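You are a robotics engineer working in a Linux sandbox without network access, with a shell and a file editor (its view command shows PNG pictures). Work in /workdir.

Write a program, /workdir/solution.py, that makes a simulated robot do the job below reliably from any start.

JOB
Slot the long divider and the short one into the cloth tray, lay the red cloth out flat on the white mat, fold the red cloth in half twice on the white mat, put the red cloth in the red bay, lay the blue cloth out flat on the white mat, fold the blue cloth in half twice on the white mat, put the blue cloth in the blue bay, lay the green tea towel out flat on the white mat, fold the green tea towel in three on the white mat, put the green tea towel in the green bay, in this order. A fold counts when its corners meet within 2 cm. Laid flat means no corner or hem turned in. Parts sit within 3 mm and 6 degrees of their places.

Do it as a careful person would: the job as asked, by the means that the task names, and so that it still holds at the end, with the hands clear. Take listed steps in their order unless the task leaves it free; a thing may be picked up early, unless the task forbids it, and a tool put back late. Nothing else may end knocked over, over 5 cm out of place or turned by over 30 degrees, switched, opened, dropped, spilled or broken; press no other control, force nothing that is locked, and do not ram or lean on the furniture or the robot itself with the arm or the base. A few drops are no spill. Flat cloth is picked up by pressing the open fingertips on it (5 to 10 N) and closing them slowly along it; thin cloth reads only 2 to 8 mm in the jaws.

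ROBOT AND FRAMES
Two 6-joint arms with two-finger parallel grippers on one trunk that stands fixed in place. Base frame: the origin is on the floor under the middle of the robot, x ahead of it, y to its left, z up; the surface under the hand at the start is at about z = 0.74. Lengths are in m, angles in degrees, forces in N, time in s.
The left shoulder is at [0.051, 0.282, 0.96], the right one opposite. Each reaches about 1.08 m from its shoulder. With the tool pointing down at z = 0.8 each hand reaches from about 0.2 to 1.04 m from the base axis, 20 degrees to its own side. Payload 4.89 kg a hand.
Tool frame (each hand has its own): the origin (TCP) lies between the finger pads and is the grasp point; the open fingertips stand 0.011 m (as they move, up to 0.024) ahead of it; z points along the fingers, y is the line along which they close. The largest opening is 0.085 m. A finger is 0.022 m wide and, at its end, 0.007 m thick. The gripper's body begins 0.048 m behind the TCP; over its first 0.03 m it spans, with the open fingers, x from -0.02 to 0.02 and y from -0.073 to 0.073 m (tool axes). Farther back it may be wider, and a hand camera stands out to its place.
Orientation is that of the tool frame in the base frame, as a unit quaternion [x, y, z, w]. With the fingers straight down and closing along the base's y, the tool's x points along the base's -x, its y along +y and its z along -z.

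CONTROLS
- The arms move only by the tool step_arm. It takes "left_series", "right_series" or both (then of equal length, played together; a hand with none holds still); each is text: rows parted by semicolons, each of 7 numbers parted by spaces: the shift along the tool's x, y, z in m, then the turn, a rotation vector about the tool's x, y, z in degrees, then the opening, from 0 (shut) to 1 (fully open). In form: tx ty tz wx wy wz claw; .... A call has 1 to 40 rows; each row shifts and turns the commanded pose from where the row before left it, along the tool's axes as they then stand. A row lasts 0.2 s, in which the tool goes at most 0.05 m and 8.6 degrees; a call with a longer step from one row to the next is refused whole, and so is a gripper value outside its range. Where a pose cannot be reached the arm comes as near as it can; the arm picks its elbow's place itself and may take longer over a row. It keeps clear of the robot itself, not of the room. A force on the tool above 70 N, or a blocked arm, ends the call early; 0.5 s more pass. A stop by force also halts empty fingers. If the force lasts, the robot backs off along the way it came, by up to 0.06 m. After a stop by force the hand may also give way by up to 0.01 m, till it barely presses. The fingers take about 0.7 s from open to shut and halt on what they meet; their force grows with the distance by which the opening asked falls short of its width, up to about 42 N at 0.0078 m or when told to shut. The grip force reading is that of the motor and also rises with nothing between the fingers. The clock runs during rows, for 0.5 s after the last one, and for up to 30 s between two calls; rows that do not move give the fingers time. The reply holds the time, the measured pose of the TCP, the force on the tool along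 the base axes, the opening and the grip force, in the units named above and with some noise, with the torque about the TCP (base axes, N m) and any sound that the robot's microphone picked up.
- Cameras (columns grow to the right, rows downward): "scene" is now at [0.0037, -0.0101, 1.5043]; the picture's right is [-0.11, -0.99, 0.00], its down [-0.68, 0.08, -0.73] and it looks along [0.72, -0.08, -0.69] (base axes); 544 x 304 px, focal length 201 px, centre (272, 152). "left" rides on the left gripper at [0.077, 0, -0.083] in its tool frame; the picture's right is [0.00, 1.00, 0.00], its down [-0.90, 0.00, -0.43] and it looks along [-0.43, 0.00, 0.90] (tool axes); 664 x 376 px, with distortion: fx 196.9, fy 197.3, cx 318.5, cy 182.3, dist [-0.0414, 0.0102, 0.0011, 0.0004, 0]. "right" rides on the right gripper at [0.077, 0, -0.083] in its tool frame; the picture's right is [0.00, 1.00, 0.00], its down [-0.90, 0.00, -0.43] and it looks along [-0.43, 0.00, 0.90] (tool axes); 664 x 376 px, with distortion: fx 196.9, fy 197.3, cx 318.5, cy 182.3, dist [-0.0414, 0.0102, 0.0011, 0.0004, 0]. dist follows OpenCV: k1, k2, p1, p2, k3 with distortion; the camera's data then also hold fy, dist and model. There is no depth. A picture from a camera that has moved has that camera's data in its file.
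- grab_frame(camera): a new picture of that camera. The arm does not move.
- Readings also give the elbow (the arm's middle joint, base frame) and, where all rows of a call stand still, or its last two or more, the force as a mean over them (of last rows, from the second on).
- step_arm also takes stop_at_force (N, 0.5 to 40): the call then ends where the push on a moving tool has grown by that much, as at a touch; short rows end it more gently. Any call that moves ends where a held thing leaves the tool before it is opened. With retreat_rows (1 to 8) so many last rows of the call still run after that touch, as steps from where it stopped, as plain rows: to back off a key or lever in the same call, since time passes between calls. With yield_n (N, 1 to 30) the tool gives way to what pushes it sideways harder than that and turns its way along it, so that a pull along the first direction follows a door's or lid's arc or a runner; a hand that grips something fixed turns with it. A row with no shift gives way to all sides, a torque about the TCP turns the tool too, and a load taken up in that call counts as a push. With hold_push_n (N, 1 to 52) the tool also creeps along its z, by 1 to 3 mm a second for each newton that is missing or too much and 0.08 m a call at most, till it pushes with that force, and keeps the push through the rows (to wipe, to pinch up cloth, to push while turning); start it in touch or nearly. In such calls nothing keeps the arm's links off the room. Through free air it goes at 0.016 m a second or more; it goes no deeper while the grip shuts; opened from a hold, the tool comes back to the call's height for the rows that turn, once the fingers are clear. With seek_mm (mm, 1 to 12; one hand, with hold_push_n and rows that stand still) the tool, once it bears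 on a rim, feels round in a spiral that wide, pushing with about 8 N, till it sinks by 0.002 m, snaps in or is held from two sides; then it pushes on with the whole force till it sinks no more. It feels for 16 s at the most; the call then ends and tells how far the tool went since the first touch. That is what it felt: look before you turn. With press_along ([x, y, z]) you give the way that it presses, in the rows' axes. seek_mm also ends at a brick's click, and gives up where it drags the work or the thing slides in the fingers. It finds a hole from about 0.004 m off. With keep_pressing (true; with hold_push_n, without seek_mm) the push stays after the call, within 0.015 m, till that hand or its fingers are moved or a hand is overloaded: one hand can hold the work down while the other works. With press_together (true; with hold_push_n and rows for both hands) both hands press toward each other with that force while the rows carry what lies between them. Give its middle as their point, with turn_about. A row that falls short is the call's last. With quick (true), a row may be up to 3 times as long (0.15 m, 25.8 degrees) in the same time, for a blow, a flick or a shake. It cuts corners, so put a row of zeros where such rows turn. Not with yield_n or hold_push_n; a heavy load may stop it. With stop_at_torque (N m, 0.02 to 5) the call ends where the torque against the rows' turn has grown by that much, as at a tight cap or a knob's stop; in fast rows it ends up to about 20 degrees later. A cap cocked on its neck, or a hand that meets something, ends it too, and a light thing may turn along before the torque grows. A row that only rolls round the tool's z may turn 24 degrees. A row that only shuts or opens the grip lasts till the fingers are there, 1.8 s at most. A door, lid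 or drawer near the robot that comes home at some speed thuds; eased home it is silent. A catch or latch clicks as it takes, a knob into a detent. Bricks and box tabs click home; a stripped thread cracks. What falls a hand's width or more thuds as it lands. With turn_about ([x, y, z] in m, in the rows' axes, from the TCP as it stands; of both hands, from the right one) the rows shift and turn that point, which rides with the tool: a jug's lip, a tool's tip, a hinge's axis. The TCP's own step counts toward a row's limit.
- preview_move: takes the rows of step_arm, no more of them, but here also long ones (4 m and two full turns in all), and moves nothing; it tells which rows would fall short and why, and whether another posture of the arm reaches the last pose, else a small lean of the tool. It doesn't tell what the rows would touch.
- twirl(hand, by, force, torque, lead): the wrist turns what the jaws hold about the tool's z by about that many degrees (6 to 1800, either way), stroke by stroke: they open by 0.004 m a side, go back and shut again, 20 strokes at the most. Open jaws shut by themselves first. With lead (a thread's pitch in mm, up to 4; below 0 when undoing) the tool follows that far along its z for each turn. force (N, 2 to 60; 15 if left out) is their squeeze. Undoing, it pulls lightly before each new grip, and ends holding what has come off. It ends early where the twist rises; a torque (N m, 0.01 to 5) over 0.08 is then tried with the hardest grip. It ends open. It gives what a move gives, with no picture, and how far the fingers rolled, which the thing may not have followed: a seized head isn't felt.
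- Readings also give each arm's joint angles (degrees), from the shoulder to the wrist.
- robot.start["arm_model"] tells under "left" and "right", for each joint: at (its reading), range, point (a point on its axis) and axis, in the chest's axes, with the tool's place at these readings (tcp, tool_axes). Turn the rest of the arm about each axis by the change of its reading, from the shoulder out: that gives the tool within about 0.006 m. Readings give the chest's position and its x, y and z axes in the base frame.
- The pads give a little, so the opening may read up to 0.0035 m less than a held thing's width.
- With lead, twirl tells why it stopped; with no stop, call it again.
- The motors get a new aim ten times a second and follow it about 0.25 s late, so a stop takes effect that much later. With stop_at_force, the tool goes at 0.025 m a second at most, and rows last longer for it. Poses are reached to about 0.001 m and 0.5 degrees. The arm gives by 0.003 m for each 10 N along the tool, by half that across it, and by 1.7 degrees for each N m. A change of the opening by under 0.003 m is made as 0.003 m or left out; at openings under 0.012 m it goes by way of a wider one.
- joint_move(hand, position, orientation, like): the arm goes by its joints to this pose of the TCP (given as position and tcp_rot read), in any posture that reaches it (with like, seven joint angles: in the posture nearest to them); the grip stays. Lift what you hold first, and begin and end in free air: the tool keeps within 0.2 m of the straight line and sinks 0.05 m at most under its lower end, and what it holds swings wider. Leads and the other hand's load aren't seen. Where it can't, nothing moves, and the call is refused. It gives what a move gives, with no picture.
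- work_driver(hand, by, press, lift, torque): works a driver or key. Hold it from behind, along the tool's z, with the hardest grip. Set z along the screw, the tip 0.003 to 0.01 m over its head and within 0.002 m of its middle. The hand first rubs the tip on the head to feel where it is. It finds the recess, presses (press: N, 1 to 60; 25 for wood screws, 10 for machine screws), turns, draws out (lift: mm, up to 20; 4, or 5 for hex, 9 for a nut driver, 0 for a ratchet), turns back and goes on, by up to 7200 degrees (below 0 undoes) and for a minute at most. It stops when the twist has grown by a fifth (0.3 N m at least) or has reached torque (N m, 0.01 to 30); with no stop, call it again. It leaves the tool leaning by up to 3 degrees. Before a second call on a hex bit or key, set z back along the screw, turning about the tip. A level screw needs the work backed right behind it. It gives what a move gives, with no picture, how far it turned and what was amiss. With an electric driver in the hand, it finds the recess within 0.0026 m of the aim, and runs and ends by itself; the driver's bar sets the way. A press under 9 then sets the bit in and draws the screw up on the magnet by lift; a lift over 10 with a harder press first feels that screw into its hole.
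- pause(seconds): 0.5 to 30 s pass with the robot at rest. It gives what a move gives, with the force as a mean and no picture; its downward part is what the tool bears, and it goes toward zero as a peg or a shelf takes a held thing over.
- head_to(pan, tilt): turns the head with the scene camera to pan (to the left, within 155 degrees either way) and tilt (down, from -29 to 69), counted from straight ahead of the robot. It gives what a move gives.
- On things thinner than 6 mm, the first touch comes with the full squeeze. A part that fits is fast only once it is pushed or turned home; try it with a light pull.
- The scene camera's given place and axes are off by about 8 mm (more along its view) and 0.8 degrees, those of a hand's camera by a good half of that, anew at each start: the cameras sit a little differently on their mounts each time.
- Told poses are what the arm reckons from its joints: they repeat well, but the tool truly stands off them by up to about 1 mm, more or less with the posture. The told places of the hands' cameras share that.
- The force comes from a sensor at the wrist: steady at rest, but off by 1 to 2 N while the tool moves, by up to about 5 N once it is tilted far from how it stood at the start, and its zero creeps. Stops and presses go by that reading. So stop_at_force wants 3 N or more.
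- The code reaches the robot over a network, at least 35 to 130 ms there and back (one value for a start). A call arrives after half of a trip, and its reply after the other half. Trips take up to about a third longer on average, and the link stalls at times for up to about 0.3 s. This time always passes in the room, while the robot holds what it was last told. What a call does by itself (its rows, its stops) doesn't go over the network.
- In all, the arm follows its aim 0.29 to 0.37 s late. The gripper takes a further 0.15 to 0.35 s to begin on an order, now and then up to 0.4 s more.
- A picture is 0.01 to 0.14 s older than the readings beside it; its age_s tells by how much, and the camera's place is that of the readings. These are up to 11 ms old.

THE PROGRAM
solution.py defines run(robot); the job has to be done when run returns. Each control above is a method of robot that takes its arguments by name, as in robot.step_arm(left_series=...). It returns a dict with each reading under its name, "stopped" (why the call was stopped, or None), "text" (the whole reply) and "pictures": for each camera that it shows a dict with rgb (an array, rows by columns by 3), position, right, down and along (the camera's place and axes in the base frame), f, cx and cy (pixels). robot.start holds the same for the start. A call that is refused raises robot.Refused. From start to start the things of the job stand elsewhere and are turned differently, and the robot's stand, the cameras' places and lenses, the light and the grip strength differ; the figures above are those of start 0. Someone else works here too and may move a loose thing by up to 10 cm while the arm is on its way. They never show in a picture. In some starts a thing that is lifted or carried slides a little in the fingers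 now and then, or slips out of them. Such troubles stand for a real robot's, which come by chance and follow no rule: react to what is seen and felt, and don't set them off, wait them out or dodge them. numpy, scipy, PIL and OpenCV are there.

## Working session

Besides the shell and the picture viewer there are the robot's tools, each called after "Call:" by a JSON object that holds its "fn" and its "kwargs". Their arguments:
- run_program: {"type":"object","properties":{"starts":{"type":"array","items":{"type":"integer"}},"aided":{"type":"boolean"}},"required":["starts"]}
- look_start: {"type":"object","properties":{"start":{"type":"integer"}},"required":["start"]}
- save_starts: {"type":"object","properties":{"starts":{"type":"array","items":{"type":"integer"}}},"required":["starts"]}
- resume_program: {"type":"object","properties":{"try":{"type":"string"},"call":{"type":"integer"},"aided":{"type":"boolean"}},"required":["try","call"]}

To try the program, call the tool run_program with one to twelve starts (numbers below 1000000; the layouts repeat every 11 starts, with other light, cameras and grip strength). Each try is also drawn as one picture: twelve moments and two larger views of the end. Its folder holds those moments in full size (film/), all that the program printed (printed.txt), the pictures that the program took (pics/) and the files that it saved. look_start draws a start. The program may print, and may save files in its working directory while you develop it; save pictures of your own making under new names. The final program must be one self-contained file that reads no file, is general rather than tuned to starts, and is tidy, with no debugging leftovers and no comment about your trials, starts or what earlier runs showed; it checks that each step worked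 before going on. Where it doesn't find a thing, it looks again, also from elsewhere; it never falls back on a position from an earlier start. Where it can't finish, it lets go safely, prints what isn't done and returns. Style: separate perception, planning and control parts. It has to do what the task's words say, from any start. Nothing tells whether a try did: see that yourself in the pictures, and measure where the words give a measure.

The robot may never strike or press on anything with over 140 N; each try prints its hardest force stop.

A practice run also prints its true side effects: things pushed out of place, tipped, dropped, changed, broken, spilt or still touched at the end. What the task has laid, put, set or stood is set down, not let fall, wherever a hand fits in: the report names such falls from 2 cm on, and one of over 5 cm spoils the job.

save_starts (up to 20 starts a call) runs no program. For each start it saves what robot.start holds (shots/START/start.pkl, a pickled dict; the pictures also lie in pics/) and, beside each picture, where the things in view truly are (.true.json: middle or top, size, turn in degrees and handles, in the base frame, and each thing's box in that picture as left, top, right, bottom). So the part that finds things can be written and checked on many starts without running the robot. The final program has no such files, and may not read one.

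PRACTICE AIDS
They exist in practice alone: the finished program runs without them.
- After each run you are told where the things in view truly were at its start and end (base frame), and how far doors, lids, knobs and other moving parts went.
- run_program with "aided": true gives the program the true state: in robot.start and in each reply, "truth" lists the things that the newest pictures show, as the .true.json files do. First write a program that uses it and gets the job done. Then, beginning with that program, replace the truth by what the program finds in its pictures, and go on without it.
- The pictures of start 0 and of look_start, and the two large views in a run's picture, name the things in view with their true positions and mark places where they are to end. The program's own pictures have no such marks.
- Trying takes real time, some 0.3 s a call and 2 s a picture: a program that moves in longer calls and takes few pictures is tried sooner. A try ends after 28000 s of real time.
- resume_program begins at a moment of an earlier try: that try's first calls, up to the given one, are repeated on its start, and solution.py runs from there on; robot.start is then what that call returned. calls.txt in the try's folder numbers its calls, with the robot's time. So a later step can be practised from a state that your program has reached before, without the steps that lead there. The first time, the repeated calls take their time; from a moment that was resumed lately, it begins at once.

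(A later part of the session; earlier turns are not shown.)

```bash
cd /workdir; for s in 0 1 2 3 4 5 6 7 8 9 10 15; do echo "== $s"; grep -v '^\[' runs/015_start$s/log.txt | grep -v 'survey\|File\|\^\|~\|Traceback\|^    [a-z]' | sed 's/| stand.*tray.*) \[/T[/; s/ divider//' | cut -c1-215; grep -i 'left the\|stopped\|sound' runs/015_start$s/log.txt | cut -c1-260; done
```

```text
== 0
    * located long [1.07  0.131 0.765] err [ 0.7  1.9 -0.4] yaw -0.3 pitch -0.1 true [1.071, 0.129, 0.765] 50.0 0 T[ 0.77  -0.448  0.744] 0.1
    * gripped long [1.07  0.131 0.765] err [ 0.6  0.5 -0.4] yaw -0.3 pitch -0.1 true [1.07, 0.13, 0.765] 50.0 0 | stand ([0.958, 0.21, 0.751], -85.0, 0) tray None [ 0.77  -0.448  0.744] 0.1
    * measured long [ 0.739 -0.076  0.864] err [ 3.4  0.4 -1.8] yaw -0.2 pitch 0.0 true [0.739, -0.079, 0.866] 90.0 0 [0.902 0.143 0.98  1.   ] T[ 0.77  -0.448  0.744] 0.1
    * measured long [ 0.739 -0.059  0.867] err [22.5  0.4 -1.1] yaw -0.1 pitch -0.2 true [0.739, -0.082, 0.868] 90.0 0 [0.784 0.    0.902 0.286] | stand ([0.958, 0.21, 0.751], -85.0, 0) tray None [ 0.77  -0.448  0.7
    * measured long [ 0.738 -0.06   0.867] err [22.4  0.6 -1.1] yaw -0.1 pitch -0.1 true [0.739, -0.082, 0.868] 90.0 0 [0.832 0.    0.902 0.167] T[ 0.77  -0.448  0.744] 0.1
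    * measured long [ 0.732 -0.071  0.876] err [10.7  6.7  8.1] yaw -0.1 pitch -0.2 true [0.739, -0.082, 0.868] 90.0 0 [0.773 0.3   0.915 0.211] | stand ([0.958, 0.21, 0.751], -85.0, 0) tray None [ 0.77  -0.448  0.7
<run_path>.Setback: the long is not to be seen in the hand

real 115.45593881607056
== 1
    * located long [1.023 0.113 0.771] err [-0.1 -2.1  0.4] yaw -0.0 pitch -0.0 true [1.021, 0.113, 0.771] -82.0 0 T[ 0.771 -0.5    0.744] -0.08
    * gripped long [1.023 0.113 0.771] err [ 0.  -1.1  0.4] yaw -0.0 pitch -0.0 true [1.022, 0.113, 0.771] -82.0 1 T[ 0.771 -0.5    0.744] -0.08
    * measured long [ 0.741 -0.117  0.866] err [13.6  0.3  2.2] yaw 0.0 pitch 0.3 true [0.741, -0.131, 0.864] -90.0 0 [0.745 0.    0.98  0.286] | stand ([1.0, 0.11, 0.751], -82.0, 0) tray None [ 0.771 -0.5    0.744]
    * measured long [ 0.739 -0.119  0.869] err [11.7  2.5  5. ] yaw 0.1 pitch 0.5 true [0.741, -0.131, 0.864] -90.0 0 [0.788 0.    0.961 0.308] T[ 0.771 -0.5    0.744] -0.08
    * measured long [ 0.74  -0.129  0.868] err [1.6 1.3 3.5] yaw 0.1 pitch 0.6 true [0.741, -0.131, 0.864] -90.0 0 [0.768 0.476 0.961 0.143] | stand ([1.0, 0.11, 0.751], -82.0, 0) tray None [ 0.771 -0.5    0.744] -0
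<run_path>.Setback: the long is not to be seen in the hand

real 111.87868809700012
== 2
    * located long [1.03  0.044 0.771] err [2.3 0.3 0.3] yaw 0.2 pitch -0.2 true [1.031, 0.042, 0.771] -63.0 0 T[ 0.77  -0.549  0.744] 0.14
    * gripped long [1.03  0.044 0.771] err [2.3 0.3 0.3] yaw 0.2 pitch -0.2 true [1.031, 0.042, 0.771] -63.0 0 T[ 0.77  -0.549  0.744] 0.14
    * measured long [ 0.739 -0.177  0.844] err [2.8 1.8 1.7] yaw 0.0 pitch 0.3 true [0.741, -0.18, 0.842] -90.0 1 [0.863 0.429 1.    0.429] | stand ([1.01, 0.032, 0.751], -62.0, 0) tray None [ 0.77  -0.549  0.744] 0
    * measured long [ 0.739 -0.178  0.845] err [1.9 2.4 2.5] yaw 0.1 pitch 0.4 true [0.741, -0.18, 0.842] -90.0 1 [0.902 0.714 0.98  0.429] T[ 0.77  -0.549  0.744] 0.14
    * measured long [ 0.739 -0.179  0.863] err [1.7 1.4 0.6] yaw -0.0 pitch 0.1 true [0.74, -0.181, 0.862] -90.0 0 [0.843 0.571 1.    0.714] | stand ([1.01, 0.032, 0.751], -62.0, 0) tray None [ 0.77  -0.549  0.744] 
    * measured long [ 0.74  -0.18   0.861] err [1.1 0.3 0.1] yaw -0.2 pitch -0.1 true [0.74, -0.181, 0.861] -90.0 1 [0.542 0.429 0.922 1.   ] T[ 0.77  -0.549  0.744] 0.14
    * over long [ 0.774 -0.549  0.805] err [ 1.3 -0.2 -0.1] yaw 0.2 pitch 0.0 true [0.774, -0.55, 0.805] -90.0 1 T[ 0.77  -0.549  0.744] 0.14
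    * down long [ 0.774 -0.55   0.769] err [ 1.3 -0.2  0.2] yaw 0.2 pitch -0.5 true [0.774, -0.551, 0.769] -90.0 0 0.00017830346198566271 -0.13995083817454443 [-0.2  0.2  1.5] T[ 0.77  -0.549  0.744] 0.14
    * pressed long [ 0.774 -0.55   0.769] err [ 1.3 -0.1  0. ] yaw 0.2 pitch -0.3 true [0.774, -0.551, 0.769] -90.0 0 [ 0.5 -0.3  0.9] T[ 0.77  -0.549  0.744] 0.14
    * seated long [ 0.773 -0.549  0.771] err [1.7 0.5 1.8] yaw 0.2 pitch -0.0 true [0.774, -0.551, 0.769] -90.0 0 [0.014 0.    0.841 0.286] [-0.     0.     0.002] 0.0987247387394624 T[ 0.77  -0.549  0.744] 0.13
   result long False
    * located short [0.99  0.023 0.772] err [1.5 0.9 0.6] yaw -0.0 pitch -0.0 true [0.991, 0.022, 0.771] -62.0 0 T[ 0.77  -0.549  0.744] 0.16
    * gripped short [0.99  0.023 0.772] err [1.5 0.9 0.6] yaw -0.0 pitch -0.0 true [0.991, 0.022, 0.771] -62.0 0 T[ 0.77  -0.549  0.744] 0.16
    * measured short [ 0.741 -0.181  0.864] err [-0.3  0.1 -0.2] yaw 0.4 pitch 0.1 true [0.741, -0.181, 0.864] -90.0 0 [0.84  1.    1.    0.286] | stand ([1.01, 0.032, 0.751], -62.0, 0) tray None [ 0.77  -0.549  0.7
    * measured short [ 0.741 -0.182  0.864] err [ 0.2  0.2 -0.3] yaw 0.4 pitch -0.1 true [0.741, -0.182, 0.864] -90.0 0 [0.44  0.571 1.    1.   ] T[ 0.77  -0.549  0.744] 0.16
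    * over short [ 0.694 -0.55   0.805] err [-0.7 -0.2 -0.5] yaw -0.1 pitch 0.2 true [0.693, -0.55, 0.805] 0.0 0 T[ 0.77  -0.549  0.744] 0.16
    * down short [ 0.693 -0.55   0.769] err [-1.  -0.3 -0. ] yaw 0.3 pitch -0.2 true [0.692, -0.55, 0.769] 0.0 0 -3.585253551996459e-05 0.011573574000368719 [-1.5  0.1  6.9] T[ 0.77  -0.549  0.744] 0.16
    * pressed short [ 0.693 -0.55   0.769] err [-0.3 -0.3 -0.2] yaw 0.2 pitch -0.4 true [0.693, -0.55, 0.769] 0.0 0 [ 0.  -0.1  3.7] T[ 0.77  -0.549  0.744] 0.16
    * seated short [ 0.692 -0.548  0.761] err [-0.5  1.8 -7.7] yaw 1.1 pitch 1.9 true [0.692, -0.55, 0.769] 0.0 0 [0.34  0.286 0.    0.   ] [-0.001  0.001 -0.008] 2.123356558623645 T[ 0.77  -0.549  0.744] 0.1
   result short False
real 237.38919234275818
[67] step_arm  4s t=130.7 r:[ 0.774 -0.573  0.795] o=0.0029 F=[-0.2, 0.0, 1.4] stopped in row 14 (right hand): the force on the tool changed by as much as was asked; the commanded pose now lies on the row's line, as far along as the tool got 
[68] step_arm  2s t=133.2 r:[ 0.774 -0.573  0.795] o=0.0029 F=[0.5, -0.5, 0.8] stopped in row 8 (right hand): the force on the tool changed by as much as was asked; the commanded pose now lies on the row's line, as far along as the tool got 
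[116] step_arm  2s t=233.8 r:[ 0.702 -0.55   0.793] o=0.0029 F=[-0.2, -0.3, 4.1] stopped in row 7 (right hand): the force on the tool changed by as much as was asked; the commanded pose now lies on the row's line, as far along as the tool got 
== 3
    * located long [1.009 0.196 0.771] err [ 1.5 -0.3 -0.2] yaw -0.1 pitch -0.4 true [1.009, 0.194, 0.771] -65.0 0 T[ 0.77  -0.45   0.744] -0.01
    * gripped long [1.009 0.196 0.771] err [ 1.5 -0.3 -0.2] yaw -0.1 pitch -0.4 true [1.009, 0.194, 0.771] -65.0 0 T[ 0.77  -0.45   0.744] -0.01
    * measured long [ 0.739 -0.071  0.865] err [ 9.8 -0.4 -0. ] yaw -0.1 pitch 0.5 true [0.739, -0.081, 0.865] -90.0 1 [0.824 0.    0.922 0.429] | stand ([0.989, 0.185, 0.751], -65.0, 0) tray None [ 0.77  -0.45   0.
    * measured long [ 0.738 -0.081  0.866] err [0.5 0.7 1.4] yaw -0.0 pitch 0.6 true [0.739, -0.081, 0.865] -90.0 1 [0.874 0.357 0.902 0.167] T[ 0.77  -0.45   0.744] -0.01
    * measured long [ 0.737 -0.079  0.868] err [2.  1.6 2.6] yaw 0.1 pitch 0.7 true [0.739, -0.081, 0.865] -90.0 1 [0.856 0.55  0.922 0.167] | stand ([0.989, 0.185, 0.751], -65.0, 0) tray None [ 0.77  -0.45   0.744]
    * measured long [ 0.74  -0.08   0.866] err [ 1.1 -0.7  1. ] yaw -0.2 pitch 0.2 true [0.739, -0.081, 0.865] -90.0 1 [0.529 0.714 0.961 1.   ] T[ 0.77  -0.45   0.744] -0.01
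    * over long [ 0.775 -0.45   0.805] err [ 1.1 -0.   0.2] yaw 0.3 pitch -0.1 true [0.775, -0.449, 0.805] 90.0 0 T[ 0.77  -0.45   0.744] -0.01
    * down long [ 0.775 -0.45   0.77 ] err [ 1.3 -0.1  0.6] yaw 0.1 pitch -0.2 true [0.775, -0.449, 0.769] 90.0 0 0.0006338326768177138 -0.07000517804188851 [-0.6  0.3  0.5] T[ 0.77  -0.45   0.744] -0.01
    * pressed long [ 0.775 -0.45   0.77 ] err [ 1.2 -0.1  0.6] yaw 0.1 pitch -0.2 true [0.775, -0.449, 0.769] 90.0 0 [-0.4  0.7  0.8] T[ 0.77  -0.45   0.744] -0.01
    * seated long [ 0.774 -0.449  0.769] err [-0.1  0.6  0.5] yaw 0.0 pitch 0.2 true [0.775, -0.449, 0.769] 90.0 0 [0.014 0.    0.585 0.286] [ 0.001 -0.     0.   ] 0.23170946191139002 T[ 0.77  -0.45   0.744] -0.07
   result long False
<run_path>.Setback: the short was not found

real 182.52776861190796
[66] step_arm  4s t=135.8 r:[ 0.775 -0.427  0.795] o=0.0027 F=[-0.5, 0.0, 1.2] stopped in row 14 (right hand): the force on the tool changed by as much as was asked; the commanded pose now lies on the row's line, as far along as the tool got 
[67] step_arm  2s t=138.2 r:[ 0.775 -0.427  0.795] o=0.0027 F=[-0.3, 0.4, 1.5] stopped in row 8 (right hand): the force on the tool changed by as much as was asked; the commanded pose now lies on the row's line, as far along as the tool got 
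== 4
<run_path>.Setback: the long was not found

real 80.31687641143799
== 5
    * located long [0.983 0.156 0.77 ] err [-2.   0.6 -1. ] yaw -0.3 pitch -0.1 true [0.984, 0.158, 0.771] -92.0 0 T[ 0.769 -0.451  0.744] 0.11
    * gripped long [0.985 0.156 0.77 ] err [-2.1  0.5 -1.9] yaw -0.3 pitch -0.1 true [0.985, 0.158, 0.772] -92.0 5 T[ 0.769 -0.451  0.744] 0.11
    * measured long [ 0.739 -0.075  0.864] err [ 3.6  0.  -1.9] yaw -0.1 pitch -0.1 true [0.739, -0.079, 0.866] -90.0 0 [0.745 0.    0.922 0.286] | stand ([0.962, 0.158, 0.751], -89.0, 0) tray None [ 0.769 -0.451  0
    * measured long [ 0.738 -0.081  0.865] err [-1.6  0.7 -0.7] yaw 0.1 pitch 0.1 true [0.739, -0.079, 0.866] -90.0 0 [0.818 0.5   0.922 0.231] T[ 0.769 -0.451  0.744] 0.11
    * measured long [ 0.737 -0.079  0.868] err [-0.5  2.3  1.6] yaw 0.1 pitch 0.2 true [0.739, -0.079, 0.866] -90.0 0 [0.795 0.619 0.935 0.25 ] | stand ([0.962, 0.158, 0.751], -89.0, 0) tray None [ 0.769 -0.451  0.7
    * measured long [ 0.738 -0.081  0.865] err [-2.2  0.8 -0.7] yaw 0.2 pitch 0.1 true [0.739, -0.079, 0.866] -90.0 0 [0.471 0.714 0.922 0.714] T[ 0.769 -0.451  0.744] 0.11
    * over long [ 0.773 -0.45   0.805] err [-1.8 -0.  -0.1] yaw -0.1 pitch -0.1 true [0.773, -0.452, 0.805] 90.0 0 T[ 0.769 -0.451  0.744] 0.11
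    * down long [ 0.773 -0.45   0.781] err [-2.2 -0.3 -2.8] yaw 0.0 pitch 0.3 true [0.773, -0.452, 0.784] 90.0 6 0.012152198119296798 -0.04150809611616194 [0.1 0.8 1.2] T[ 0.769 -0.451  0.744] 0.11
    * pressed long [ 0.773 -0.45   0.781] err [-2.2  0.1 -3.2] yaw -0.0 pitch 0.0 true [0.773, -0.452, 0.784] 90.0 5 [-0.1  1.2  0.7] T[ 0.769 -0.451  0.744] 0.11
    * seated long [ 0.772 -0.455  0.772] err [-2.5  2.3  3.2] yaw -0.1 pitch -0.9 true [0.774, -0.453, 0.769] 90.0 0 [0.014 0.143 0.259 0.286] [-0.003  0.001  0.003] 0.989214836565109 T[ 0.769 -0.453  0.744] 0.03
   result long False
<run_path>.Setback: the short was not found

real 172.18706560134888
[66] step_arm  3s t=137.8 r:[ 0.773 -0.428  0.806] o=0.0029 F=[0.2, 1.1, 2.0] stopped in row 11 (right hand): the force on the tool changed by as much as was asked; the commanded pose now lies on the row's line, as far along as the tool got 
[67] step_arm  2s t=140.4 r:[ 0.773 -0.428  0.806] o=0.0029 F=[0.0, 1.5, 1.5] stopped in row 9 (right hand): the force on the tool changed by as much as was asked; the commanded pose now lies on the row's line, as far along as the tool got 
== 6
    * located long [ 1.059 -0.154  0.765] err [ 0.3 -3.  -0.1] yaw -0.3 pitch -0.0 true [1.056, -0.154, 0.765] 84.0 0 | stand ([0.959, 0.004, 0.751], -97.0, 0) tray None [ 0.77  -0.651  0.744] -0.22
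    * gripped long [ 1.062 -0.154  0.765] err [-0.4  0.3 -1.7] yaw -0.3 pitch -0.0 true [1.062, -0.154, 0.767] 84.0 15 T[ 0.77  -0.651  0.744] -0.22
    * measured long [ 0.739 -0.204  0.868] err [-3.7 -0.2  2.2] yaw 0.1 pitch 1.2 true [0.739, -0.2, 0.866] 90.0 1 [0.922 0.143 1.    1.   ] T[ 0.77  -0.651  0.744] -0.22
    * measured long [ 0.74  -0.196  0.862] err [-1.1 -0.6 -0.1] yaw -0.4 pitch 0.4 true [0.739, -0.195, 0.862] 90.0 0 [0.882 1.    1.    0.429] | stand ([0.959, 0.004, 0.751], -97.0, 0) tray None [ 0.77  -0.651  0.7
    * measured long [ 0.739 -0.195  0.864] err [-0.3 -0.5  0.9] yaw -0.5 pitch 0.5 true [0.739, -0.195, 0.863] 90.0 0 [0.562 0.571 0.882 1.   ] | stand ([0.959, 0.004, 0.751], -97.0, 0) tray None [ 0.77  -0.651  0.7
    * over long [ 0.775 -0.652  0.806] err [-0.6 -0.6  1.6] yaw 0.2 pitch -0.3 true [0.774, -0.651, 0.804] 90.0 1 T[ 0.77  -0.651  0.744] -0.22
    * down long [ 0.775 -0.651  0.77 ] err [-1.2 -0.7  1. ] yaw -0.2 pitch 0.5 true [0.774, -0.65, 0.769] 90.0 0 0.0009669516183716809 0.11900938553984361 [-0.2 -0.1  2.1] T[ 0.77  -0.651  0.744] -0.22
    * pressed long [ 0.774 -0.651  0.77 ] err [-1.  -0.4  0.9] yaw -0.4 pitch 0.5 true [0.774, -0.65, 0.769] 90.0 0 [ 0.1 -0.3  2.7] T[ 0.77  -0.651  0.744] -0.22
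    * seated long [ 0.774 -0.653  0.771] err [-2.9  0.2  2. ] yaw -0.4 pitch -0.3 true [0.774, -0.65, 0.769] 90.0 0 [0.014 0.143 0.644 0.429] [-0.001  0.001  0.002] 0.48266680465595546 T[ 0.771 -0.652  0.744] -0.18
   result long False
<run_path>.Setback: the short was not found

real 179.35975813865662
[70] step_arm  4s t=149.1 r:[ 0.775 -0.676  0.792] o=0.0029 F=[-0.2, -0.4, 1.9] stopped in row 14 (right hand): the force on the tool changed by as much as was asked; the commanded pose now lies on the row's line, as far along as the tool got 
[71] step_arm  2s t=151.6 r:[ 0.774 -0.676  0.792] o=0.0032 F=[0.1, -0.6, 2.5] stopped in row 8 (right hand): the force on the tool changed by as much as was asked; the commanded pose now lies on the row's line, as far along as the tool got 
== 7
    * located long [1.074 0.196 0.764] err [ 1.  -0.8 -0.8] yaw 0.4 pitch -0.1 true [1.073, 0.195, 0.765] 78.0 0 T[ 0.77  -0.449  0.744] -0.03
<run_path>.Setback: the left hand does not hold the long

real 80.05171537399292
== 8
    * located long [1.108 0.262 0.765] err [-0.9  0.8 -0.3] yaw -0.3 pitch 0.0 true [1.109, 0.263, 0.765] -86.0 0 T[ 0.769 -0.4    0.744] -0.06
    * gripped long [1.115 0.262 0.767] err [-0.7 -0.7 -2.1] yaw 1.7 pitch 0.0 true [1.113, 0.263, 0.768] -88.0 33 T[ 0.769 -0.4    0.744] -0.06
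    * measured long [ 0.739 -0.031  0.867] err [-1.   0.2 -1.6] yaw -0.1 pitch -3.0 true [0.739, -0.03, 0.868] -90.0 3 [0.804 0.857 1.    0.   ] | stand ([0.955, 0.28, 0.751], -90.0, 0) tray None [ 0.769 -0.4    0.7
    * measured long [ 0.739 -0.03   0.867] err [-0.5  0.  -0.3] yaw -0.4 pitch -3.1 true [0.739, -0.03, 0.867] -90.0 3 [0.804 0.714 0.961 1.   ] T[ 0.769 -0.4    0.744] -0.06
    * over long [ 0.773 -0.4    0.804] err [ 0.1 -0.1 -0.9] yaw -0.0 pitch -0.1 true [0.773, -0.4, 0.805] 90.0 0 T[ 0.769 -0.4    0.744] -0.06
    * down long [ 0.774 -0.4    0.768] err [ 0.   0.8 -0.8] yaw 0.0 pitch 0.0 true [0.773, -0.4, 0.769] 90.0 0 -0.0007512954425139551 -0.01762085499429556 [-0.2  1.4  6.8] T[ 0.769 -0.4    0.744] -0.06
    * pressed long [ 0.774 -0.4    0.768] err [ 0.   0.1 -0.8] yaw 0.0 pitch 0.0 true [0.774, -0.4, 0.769] 90.0 0 [0.4 0.4 3.7] T[ 0.769 -0.4    0.744] -0.06
    * seated long [ 0.772 -0.401  0.771] err [-1.   1.3  2.3] yaw -0.0 pitch -0.0 true [0.773, -0.4, 0.769] 90.0 0 [0.014 0.143 0.818 0.429] [-0.001  0.001  0.002] 0.17656848121551855 T[ 0.769 -0.4    0.744] -0.07
   result long False
<run_path>.Setback: the short was not found

real 158.70246410369873
[63] step_arm  2s t=123.7 r:[ 0.774 -0.375  0.792] o=0.0026 F=[0.2, 0.2, 3.7] stopped in row 7 (right hand): the force on the tool changed by as much as was asked; the commanded pose now lies on the row's line, as far along as the tool got 
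== 9
    * located long [ 0.978 -0.106  0.772] err [ 2.3 -0.1  0.9] yaw -0.2 pitch -0.1 true [0.978, -0.108, 0.771] -81.0 0 | stand ([0.957, -0.111, 0.751], -81.0, 0) tray None [ 0.771 -0.75   0.744] 0.07
    * gripped long [ 0.978 -0.106  0.772] err [1.3 0.1 0.9] yaw -0.2 pitch -0.1 true [0.978, -0.107, 0.771] -81.0 0 | stand ([0.957, -0.111, 0.751], -81.0, 0) tray None [ 0.771 -0.75   0.744] 0.07
    * measured long [ 0.742 -0.202  0.865] err [0.1 0.2 0.4] yaw 0.3 pitch -0.2 true [0.742, -0.202, 0.865] -90.0 0 [0.902 1.    1.    0.143] | stand ([0.956, -0.111, 0.751], -81.0, 0) tray None [ 0.771 -0.75   0.74
    * measured long [ 0.742 -0.2    0.865] err [ 2.  -0.   1.2] yaw -0.1 pitch 0.0 true [0.742, -0.202, 0.864] -90.0 0 [0.6   0.333 0.961 1.   ] | stand ([0.956, -0.111, 0.751], -81.0, 0) tray None [ 0.771 -0.75   0
    * over long [ 0.775 -0.75   0.805] err [ 0.8 -0.5  0.5] yaw 0.2 pitch -0.0 true [0.775, -0.751, 0.804] -90.0 0 T[ 0.771 -0.75   0.744] 0.07
    * down long [ 0.775 -0.75   0.77 ] err [ 0.6 -1.   0.6] yaw 0.2 pitch 0.6 true [0.774, -0.751, 0.769] -90.0 0 0.0006268151584775117 0.06667299554522735 [-0.5 -1.   7.5] T[ 0.771 -0.75   0.744] 0.07
    * pressed long [ 0.775 -0.75   0.769] err [ 0.5 -1.2  0.4] yaw 0.1 pitch 0.1 true [0.774, -0.751, 0.769] -90.0 0 [-0.2 -0.6  4.1] T[ 0.771 -0.75   0.744] 0.07
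    * seated long [ 0.773 -0.753  0.775] err [-2.3  0.8  6.5] yaw -0.1 pitch -0.5 true [0.774, -0.751, 0.769] -90.0 0 [0.014 0.143 0.144 0.429] [-0.001  0.002  0.006] 0.6458658059741753 T[ 0.771 -0.752  0.744] -0.02
   result long False
<run_path>.Setback: the short was not found

real 160.37180733680725
[63] step_arm  2s t=128.7 r:[ 0.775 -0.776  0.793] o=0.0028 F=[-0.2, -0.2, 3.3] stopped in row 8 (right hand): the force on the tool changed by as much as was asked; the commanded pose now lies on the row's line, as far along as the tool got 
== 10
    * located long [1.099 0.28  0.765] err [ 0.2 -1.1 -0.1] yaw -0.1 pitch 0.0 true [1.098, 0.28, 0.765] -104.0 0 T[ 0.77  -0.451  0.744] -0.14
    * gripped long [1.106 0.278 0.767] err [-0.3 -0.6 -2.8] yaw -2.1 pitch 0.0 true [1.104, 0.279, 0.769] -102.0 36 T[ 0.77  -0.451  0.744] -0.14
    * measured long [ 0.738 -0.07   0.868] err [-11.2  -0.2   0.1] yaw 0.0 pitch 3.7 true [0.741, -0.081, 0.869] 105.0 4 [0.765 0.714 1.    0.   ] | stand ([0.952, 0.209, 0.751], -93.0, 0) tray None [ 0.77  -0.451  
<run_path>.Setback: the right hand does not hold the long

real 105.51330971717834
== 15
    * located long [0.964 0.289 0.765] err [-1.1 -0.4 -0.5] yaw -0.6 pitch -0.1 true [0.964, 0.29, 0.765] -94.0 0 T[ 0.769 -0.401  0.744] -0.08
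    * gripped long [0.965 0.289 0.765] err [-1.2 -0.  -0.5] yaw 0.4 pitch -0.1 true [0.965, 0.29, 0.765] -95.0 3 T[ 0.769 -0.401  0.744] -0.08
    * measured long [ 0.736 -0.028  0.868] err [0.2 1.7 2.3] yaw -0.3 pitch -0.2 true [0.738, -0.028, 0.866] -90.0 0 [0.784 0.714 0.98  0.429] | stand ([1.079, 0.184, 0.751], -108.0, 0) tray None [ 0.769 -0.401  0.7
    * measured long [ 0.737 -0.03   0.866] err [-1.6 -0.4 -0.4] yaw 0.1 pitch -0.3 true [0.737, -0.028, 0.866] -91.0 0 [0.569 0.714 0.961 1.   ] T[ 0.769 -0.401  0.744] -0.08
<run_path>.Setback: the right hand does not hold the long

real 119.21412301063538
[67] step_arm  3s t=130.7 r:[ 0.741 -0.257  0.892] o=0.0 F=[-0.1, 0.2, -0.4] heard: thud | stopped in row 16 (right hand): the held thing left the tool; the commanded pose is now the measured one 
```

```bash
cd /workdir; ls dev runs | head -100; wc -l dev/p*.py; cat dev/build.sh; cat dev/x11.py
```

```text
dev:
base0.py
build.sh
dbg.py
devlib.py
draw.py
fake.py
fake2.py
kin.py
load.py
mont.py
p0_head.py
p1_geom.py
p2_cam.py
p2b_cloth.py
p2c_bench.py
p2d_parts.py
p3_plan.py
p3a_parts.py
p3b_cloth.py
p4_ctl.py
p4b_mover.py
p4c_parts.py
p5_cloth.py
pstat.py
rows.py
seq.py
sum.sh
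t1.py
t2.py
x10.py
x11.py
x2.py
x3.py
x4.py
x5.py
x6.py
x7.py
x8.py
x9.py
xf.py

runs:
002_start5
003_start2
003_start4
003_start6
004_start0
004_start3
004_start4
004_start8
005_start4
006_start4
007_start0
007_start1
007_start2
007_start3
007_start5
007_start6
007_start8
007_start9
008_start0
009_start0
010_start3
011_start0
011_start1
011_start10
011_start2
011_start3
011_start4
011_start5
011_start6
011_start7
011_start8
011_start9
012_start0
012_start1
012_start10
012_start2
012_start3
012_start4
012_start5
012_start6
012_start7
012_start8
012_start9
013_start0
013_start10
013_start15
013_start16
013_start19
013_start2
013_start3
013_start4
013_start5
013_start7
013_start8
013_start9
014_start8
015_start0
   22 dev/p0_head.py
  140 dev/p1_geom.py
   86 dev/p2_cam.py
  160 dev/p2b_cloth.py
  139 dev/p2c_bench.py
  177 dev/p2d_parts.py
  121 dev/p3_plan.py
  136 dev/p3a_parts.py
  261 dev/p3b_cloth.py
   94 dev/p4_ctl.py
   60 dev/p4b_mover.py
  160 dev/p4c_parts.py
  127 dev/p5_cloth.py
   26 dev/pstat.py
 1709 total
#!/bin/bash
# usage: build.sh [extra files]; the parts first, then the extras
cd /workdir; cat dev/p[0-9]*.py "$@" > solution.py; python3 -m py_compile solution.py && wc -l solution.py
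LONG=Divider('long divider',0.314,Pose(np.array([0.004,0,0.025]),turn(UP,90))); SHORT=Divider('short divider',0.158,Pose(np.array([-0.0773,0,0.025]),np.eye(3)))
def dnote(self,tag,D,pose,*rest):
    t=truth(D.name); ev(tag,divider=D.name,pose=(pose.p,pose.R)); st=truth('divider stand'); tr=truth('cloth tray')
    err='' if t is None else f"err {(pose.R.T@(pose.p-t['centre'])*1000).round(1)} yaw {wrap(bearing(pose.R[:,0])-t['yaw'],180):.1f} pitch {np.degrees(pose.R[2,0]):.1f} true {t['centre']} {t['yaw']} {t.get('tilt')}"
    log('    *',tag,D.name,pose.p,err,*rest,'| stand',st and (st['centre'],st['yaw'],st['tilt']),'tray',tr and (tr['centre'],tr['yaw']),self.tray.p,round(bearing(self.tray.R[:,0]),2))
DividerHandler.note=dnote
def run(robot):
    try:
        H=Hands(robot); _H[0]=H; st=robot.start
        reach=Reach({h:ArmModel(st['arm_model'][h],np.array(st['chest position'])) for h in SIDES}); M=Mover(H,reach)
        b=survey(H,M); log('  survey',b,truth('white mat'))
        P=DividerHandler(H,M,b)
        for D in (LONG,SHORT): log('   result',D.name,P.slot(D))
        M.rest(*SIDES); H.look('scene')
    except Exception: log(traceback.format_exc()); H.look('left'); H.look('right'); H.look('scene')
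    log('real',time.time()-_T0)
```

```bash
cd /workdir; cat dev/p0_head.py dev/p1_geom.py dev/p2_cam.py
```

```text
"""Slots two dividers into a tray, then spreads, folds and stows three cloths with a two-armed robot.

The file has five parts: geometry, perception, planning, control and the job itself.
Lengths are in metres and angles in degrees, in the robot's base frame.
"""
import itertools
from dataclasses import dataclass

import cv2
import numpy as np
from scipy import ndimage, optimize
from scipy.spatial.transform import Rotation

SIDES = ("left", "right")
UP = np.array([0.0, 0.0, 1.0])
MAX_OPENING = 0.085
CAMERA_PLACE = np.array([0.077, 0.0, -0.083])       # a hand's camera in its tool frame


class Setback(Exception):
    """A step did not work; it may be tried again."""


# ======================================================================================
# Geometry
# ======================================================================================

def other_side(side):
    return SIDES[side == "left"]


def unit(v):
    v = np.asarray(v, float)
    return v / (np.linalg.norm(v, axis=-1, keepdims=True) + 1e-12)


def length(v):
    return float(np.linalg.norm(v))


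def at_height(xy, z):
    return np.array([xy[0], xy[1], z], float)


def heading(angle):
    """The level unit vector at this angle from the base's x axis."""
    return np.array([np.cos(np.radians(angle)), np.sin(np.radians(angle)), 0.0])


def bearing(v):
    return float(np.degrees(np.arctan2(v[1], v[0])))


def wrap(angle, period=360.0):
    return (angle + period / 2) % period - period / 2


def left_of(v):
    """A plane vector turned by a quarter turn anticlockwise."""
    return np.array([-v[1], v[0]])


def turn(axis, angle):
    return Rotation.from_rotvec(unit(axis) * angle, degrees=True).as_matrix()


def tool_down(yaw=0.0, pitch=0.0, roll=0.0):
    """Fingers down with the camera behind them as seen along yaw; pitch swings the fingers ahead, roll to the left."""
    return Rotation.from_euler("ZYX", [yaw, -pitch, roll], degrees=True).as_matrix() @ np.diag([-1.0, 1.0, -1.0])


@dataclass
class Pose:
    p: np.ndarray
    R: np.ndarray

    def __matmul__(self, other):
        if isinstance(other, Pose):
            return Pose(self.p + self.R @ other.p, self.R @ other.R)
        return np.asarray(other, float) @ self.R.T + self.p

    def inverse(self):
        return Pose(-self.R.T @ self.p, self.R.T)

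    def shifted(self, shift):
        return Pose(self.p + shift, self.R)

    def raised(self, height):
        return self.shifted(height * UP)

    def backed(self, distance):
        return self.shifted(-distance * self.R[:, 2])

    def angle_to(self, other):
        return float(np.degrees(np.arccos(np.clip((np.trace(self.R.T @ other.R) - 1) / 2, -1, 1))))

    def towards(self, other, share):
        spin = Rotation.from_matrix(self.R.T @ other.R).as_rotvec()
        return Pose(self.p + share * (other.p - self.p), self.R @ Rotation.from_rotvec(share * spin).as_matrix())


@dataclass
class Posture:
    """How an arm stands: the reach it has to spare, its wrist angles and a hull of balls round its links."""
    slack: float
    wrist_bend: float
    wrist_roll: float
    balls: np.ndarray
    radii: np.ndarray


class ArmModel:
    """Closed-form posture of a six-joint arm with three parallel middle axes, elbow up."""

    HAND_BALLS = np.array([[0, 0, -0.25, 0.048], [0, 0, -0.20, 0.045], [0, 0, -0.15, 0.045], [0, 0, -0.10, 0.042],
                           [0.075, 0, -0.10, 0.03], [0, 0.035, -0.055, 0.025], [0, -0.035, -0.055, 0.025],
                           [0, 0, -0.01, 0.02]])

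    def __init__(self, model, chest):
        points, axes = np.array(model["point"]) + chest, np.array(model["axis"])
        across = unit(axes[1])

        def in_plane(v):
            return length(v - across * (v @ across))

        self.base = points[0]
        self.upper = in_plane(points[3] - points[1])
        self.fore = in_plane(points[4] - points[3])
        self.offset = float((points[5] - self.base) @ across)
        self.wrist = abs(float((points[6] - points[5]) @ axes[5]))
        self.hand = abs(float((np.array(model["tcp"]) + chest - points[5]) @ axes[6]))

    def posture(self, pose):
        axis = pose.R[:, 2]
        centre = pose.p - self.hand * axis
        out = (centre - self.base)[:2]
        swing = np.arctan2(out[1], out[0]) - np.arcsin(np.clip(self.offset / max(length(out), 1e-6), -1, 1))
        ahead = np.array([np.cos(swing), np.sin(swing), 0.0])
        across = np.array([-ahead[1], ahead[0], 0.0])
        link = np.cross(axis, across)
        bend = float(np.degrees(np.arcsin(min(1.0, length(link)))))
        link = unit(link)
        knuckle = centre - self.wrist * link
        forearm_end = knuckle - self.offset * across
        r, z = (forearm_end - self.base) @ ahead, forearm_end[2] - self.base[2]
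        span = np.hypot(r, z)
        lift = np.arctan2(z, r) + np.arccos(
            np.clip((self.upper ** 2 + span ** 2 - self.fore ** 2) / (2 * self.upper * span), -1, 1))
        elbow = self.base + self.upper * (np.cos(lift) * ahead + np.sin(lift) * UP)
        roll = np.degrees(np.arctan2(np.cross(link, pose.R[:, 0]) @ axis, -link @ pose.R[:, 0]))
        balls = np.vstack([np.linspace(self.base, elbow, 5) + self.offset * across,
                           np.linspace(elbow, forearm_end, 6), knuckle, pose @ self.HAND_BALLS[:, :3]])
        radii = np.r_[[0.075] * 5, 0.075, [0.05] * 4, 0.068, 0.06, self.HAND_BALLS[:, 3]]
        slack = min(self.upper + self.fore - span, span - 0.22)
        return Posture(float(slack), bend, float(roll), balls, radii)


def gap_between(a, b):
    """The free distance between two arms' postures."""
    apart = np.linalg.norm(a.balls[:, None] - b.balls[None], axis=2)
    return float((apart - a.radii[:, None] - b.radii[None]).min())


# ======================================================================================
# Perception
# ======================================================================================

def white_balanced(rgb):
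    """The picture scaled so that the whitest of its bright surfaces reads 200 in each channel."""
    coarse = cv2.blur(rgb, (7, 7))[::3, ::3].reshape(-1, 3).astype(float)
    bright = coarse[coarse.min(axis=1) >= 0.78 * np.percentile(coarse.min(axis=1), 97)]
    coolness = bright[:, 2] / (bright[:, 0] + 1)
    plain = coolness <= 1.2 * np.percentile(coolness, 25)
    white = np.median(bright[plain & (coolness >= np.percentile(coolness[plain], 80))], axis=0)
    return (rgb * (200 / np.maximum(white, 20))).astype(np.float32)


class Picture:
    """A picture with its camera model; mount corrects the told place of the camera in its own axes."""

    def __init__(self, data, mount=None):
        self.rgb = white_balanced(np.asarray(data["rgb"]))
        axes = np.array([data["right"], data["down"], data["along"]], float).T
        self.told = Pose(np.array(data["position"], float), Rotation.from_matrix(axes).as_matrix())
        self.pose = self.told if mount is None else self.told @ mount
        self.focal = np.array([data["f"], data.get("fy", data["f"])], float)
        self.centre = np.array([data["cx"], data["cy"]], float)
        self.dist = np.array(data.get("dist", [0.0] * 5), float)

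    def _distort(self, q):
        k1, k2, p1, p2, k3 = self.dist
        x, y = q[..., 0], q[..., 1]
        r2 = np.minimum(x * x + y * y, 5.0)
        gain = 1 + r2 * (k1 + r2 * (k2 + r2 * k3))
        return np.stack([x * gain + 2 * p1 * x * y + p2 * (r2 + 2 * x * x),
                         y * gain + p1 * (r2 + 2 * y * y) + 2 * p2 * x * y], -1)

    def project(self, points, pose=None):
        pose = pose or self.pose
        local = (np.asarray(points, float) - pose.p) @ pose.R
        return self._distort(local[..., :2] / np.maximum(local[..., 2:], 1e-4)) * self.focal + self.centre

    def rays(self, pixels):
        seen = (np.asarray(pixels, float) - self.centre) / self.focal
        q = seen.copy()
        for _ in range(12):
            q += seen - self._distort(q)
        return unit(np.concatenate([q, np.ones_like(q[..., :1])], -1)) @ self.pose.R.T

    def on_plane(self, pixels, z):
        rays = self.rays(pixels)
        return self.pose.p + rays * ((z - self.pose.p[2]) / np.minimum(rays[..., 2:], -1e-3))

    def sample(self, image, points, outside=0.0):
        """The values of an image of this picture's size where these points (rows by columns by 3) show."""
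        px = self.project(points).astype(np.float32)
        return cv2.remap(image.astype(np.float32), px[..., 0], px[..., 1], cv2.INTER_LINEAR,
                         borderMode=cv2.BORDER_CONSTANT, borderValue=(outside,) * 4)


class Grid:
    """A square raster on a level plane; rows run along x and columns along y."""

    def __init__(self, centre, half, cell):
        self.cell = cell
        self.count = int(round(2 * half / cell))
        self.origin = np.asarray(centre[:2], float) - half

    def points(self, z):
        x, y = np.meshgrid(np.arange(self.count), np.arange(self.count), indexing="ij")
        return np.stack([self.origin[0] + x * self.cell, self.origin[1] + y * self.cell, np.full(x.shape, z)], -1)

    def to_world(self, pixels):
        return self.origin + np.asarray(pixels, float)[..., ::-1] * self.cell

    def to_pixels(self, xy):
        return ((np.asarray(xy, float)[..., :2] - self.origin) / self.cell)[..., ::-1]


def colour_score(rgb, colour):
    """How strongly each pixel of a white-balanced picture shows red, green or blue; above 1 it counts as that colour."""
    r, g, b = np.moveaxis(cv2.GaussianBlur(rgb, (0, 0), 0.7), -1, 0)
    if colour == "red":
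        return (r - np.maximum(g, b) - 1.5 * np.maximum(g - b - 0.06 * r, 0)) / (8 + 0.24 * np.minimum(r, 95))
    if colour == "green":
        return (g - np.maximum(r, 0.5 * (r + b)) - 2 * np.maximum(b - g, 0)) / (4 + 0.14 * np.minimum(g, 70))
    return (b - 0.5 * (r + g) - 2 * np.maximum(g - b, 0)) / (6 + 0.15 * np.minimum(b, 90))
```

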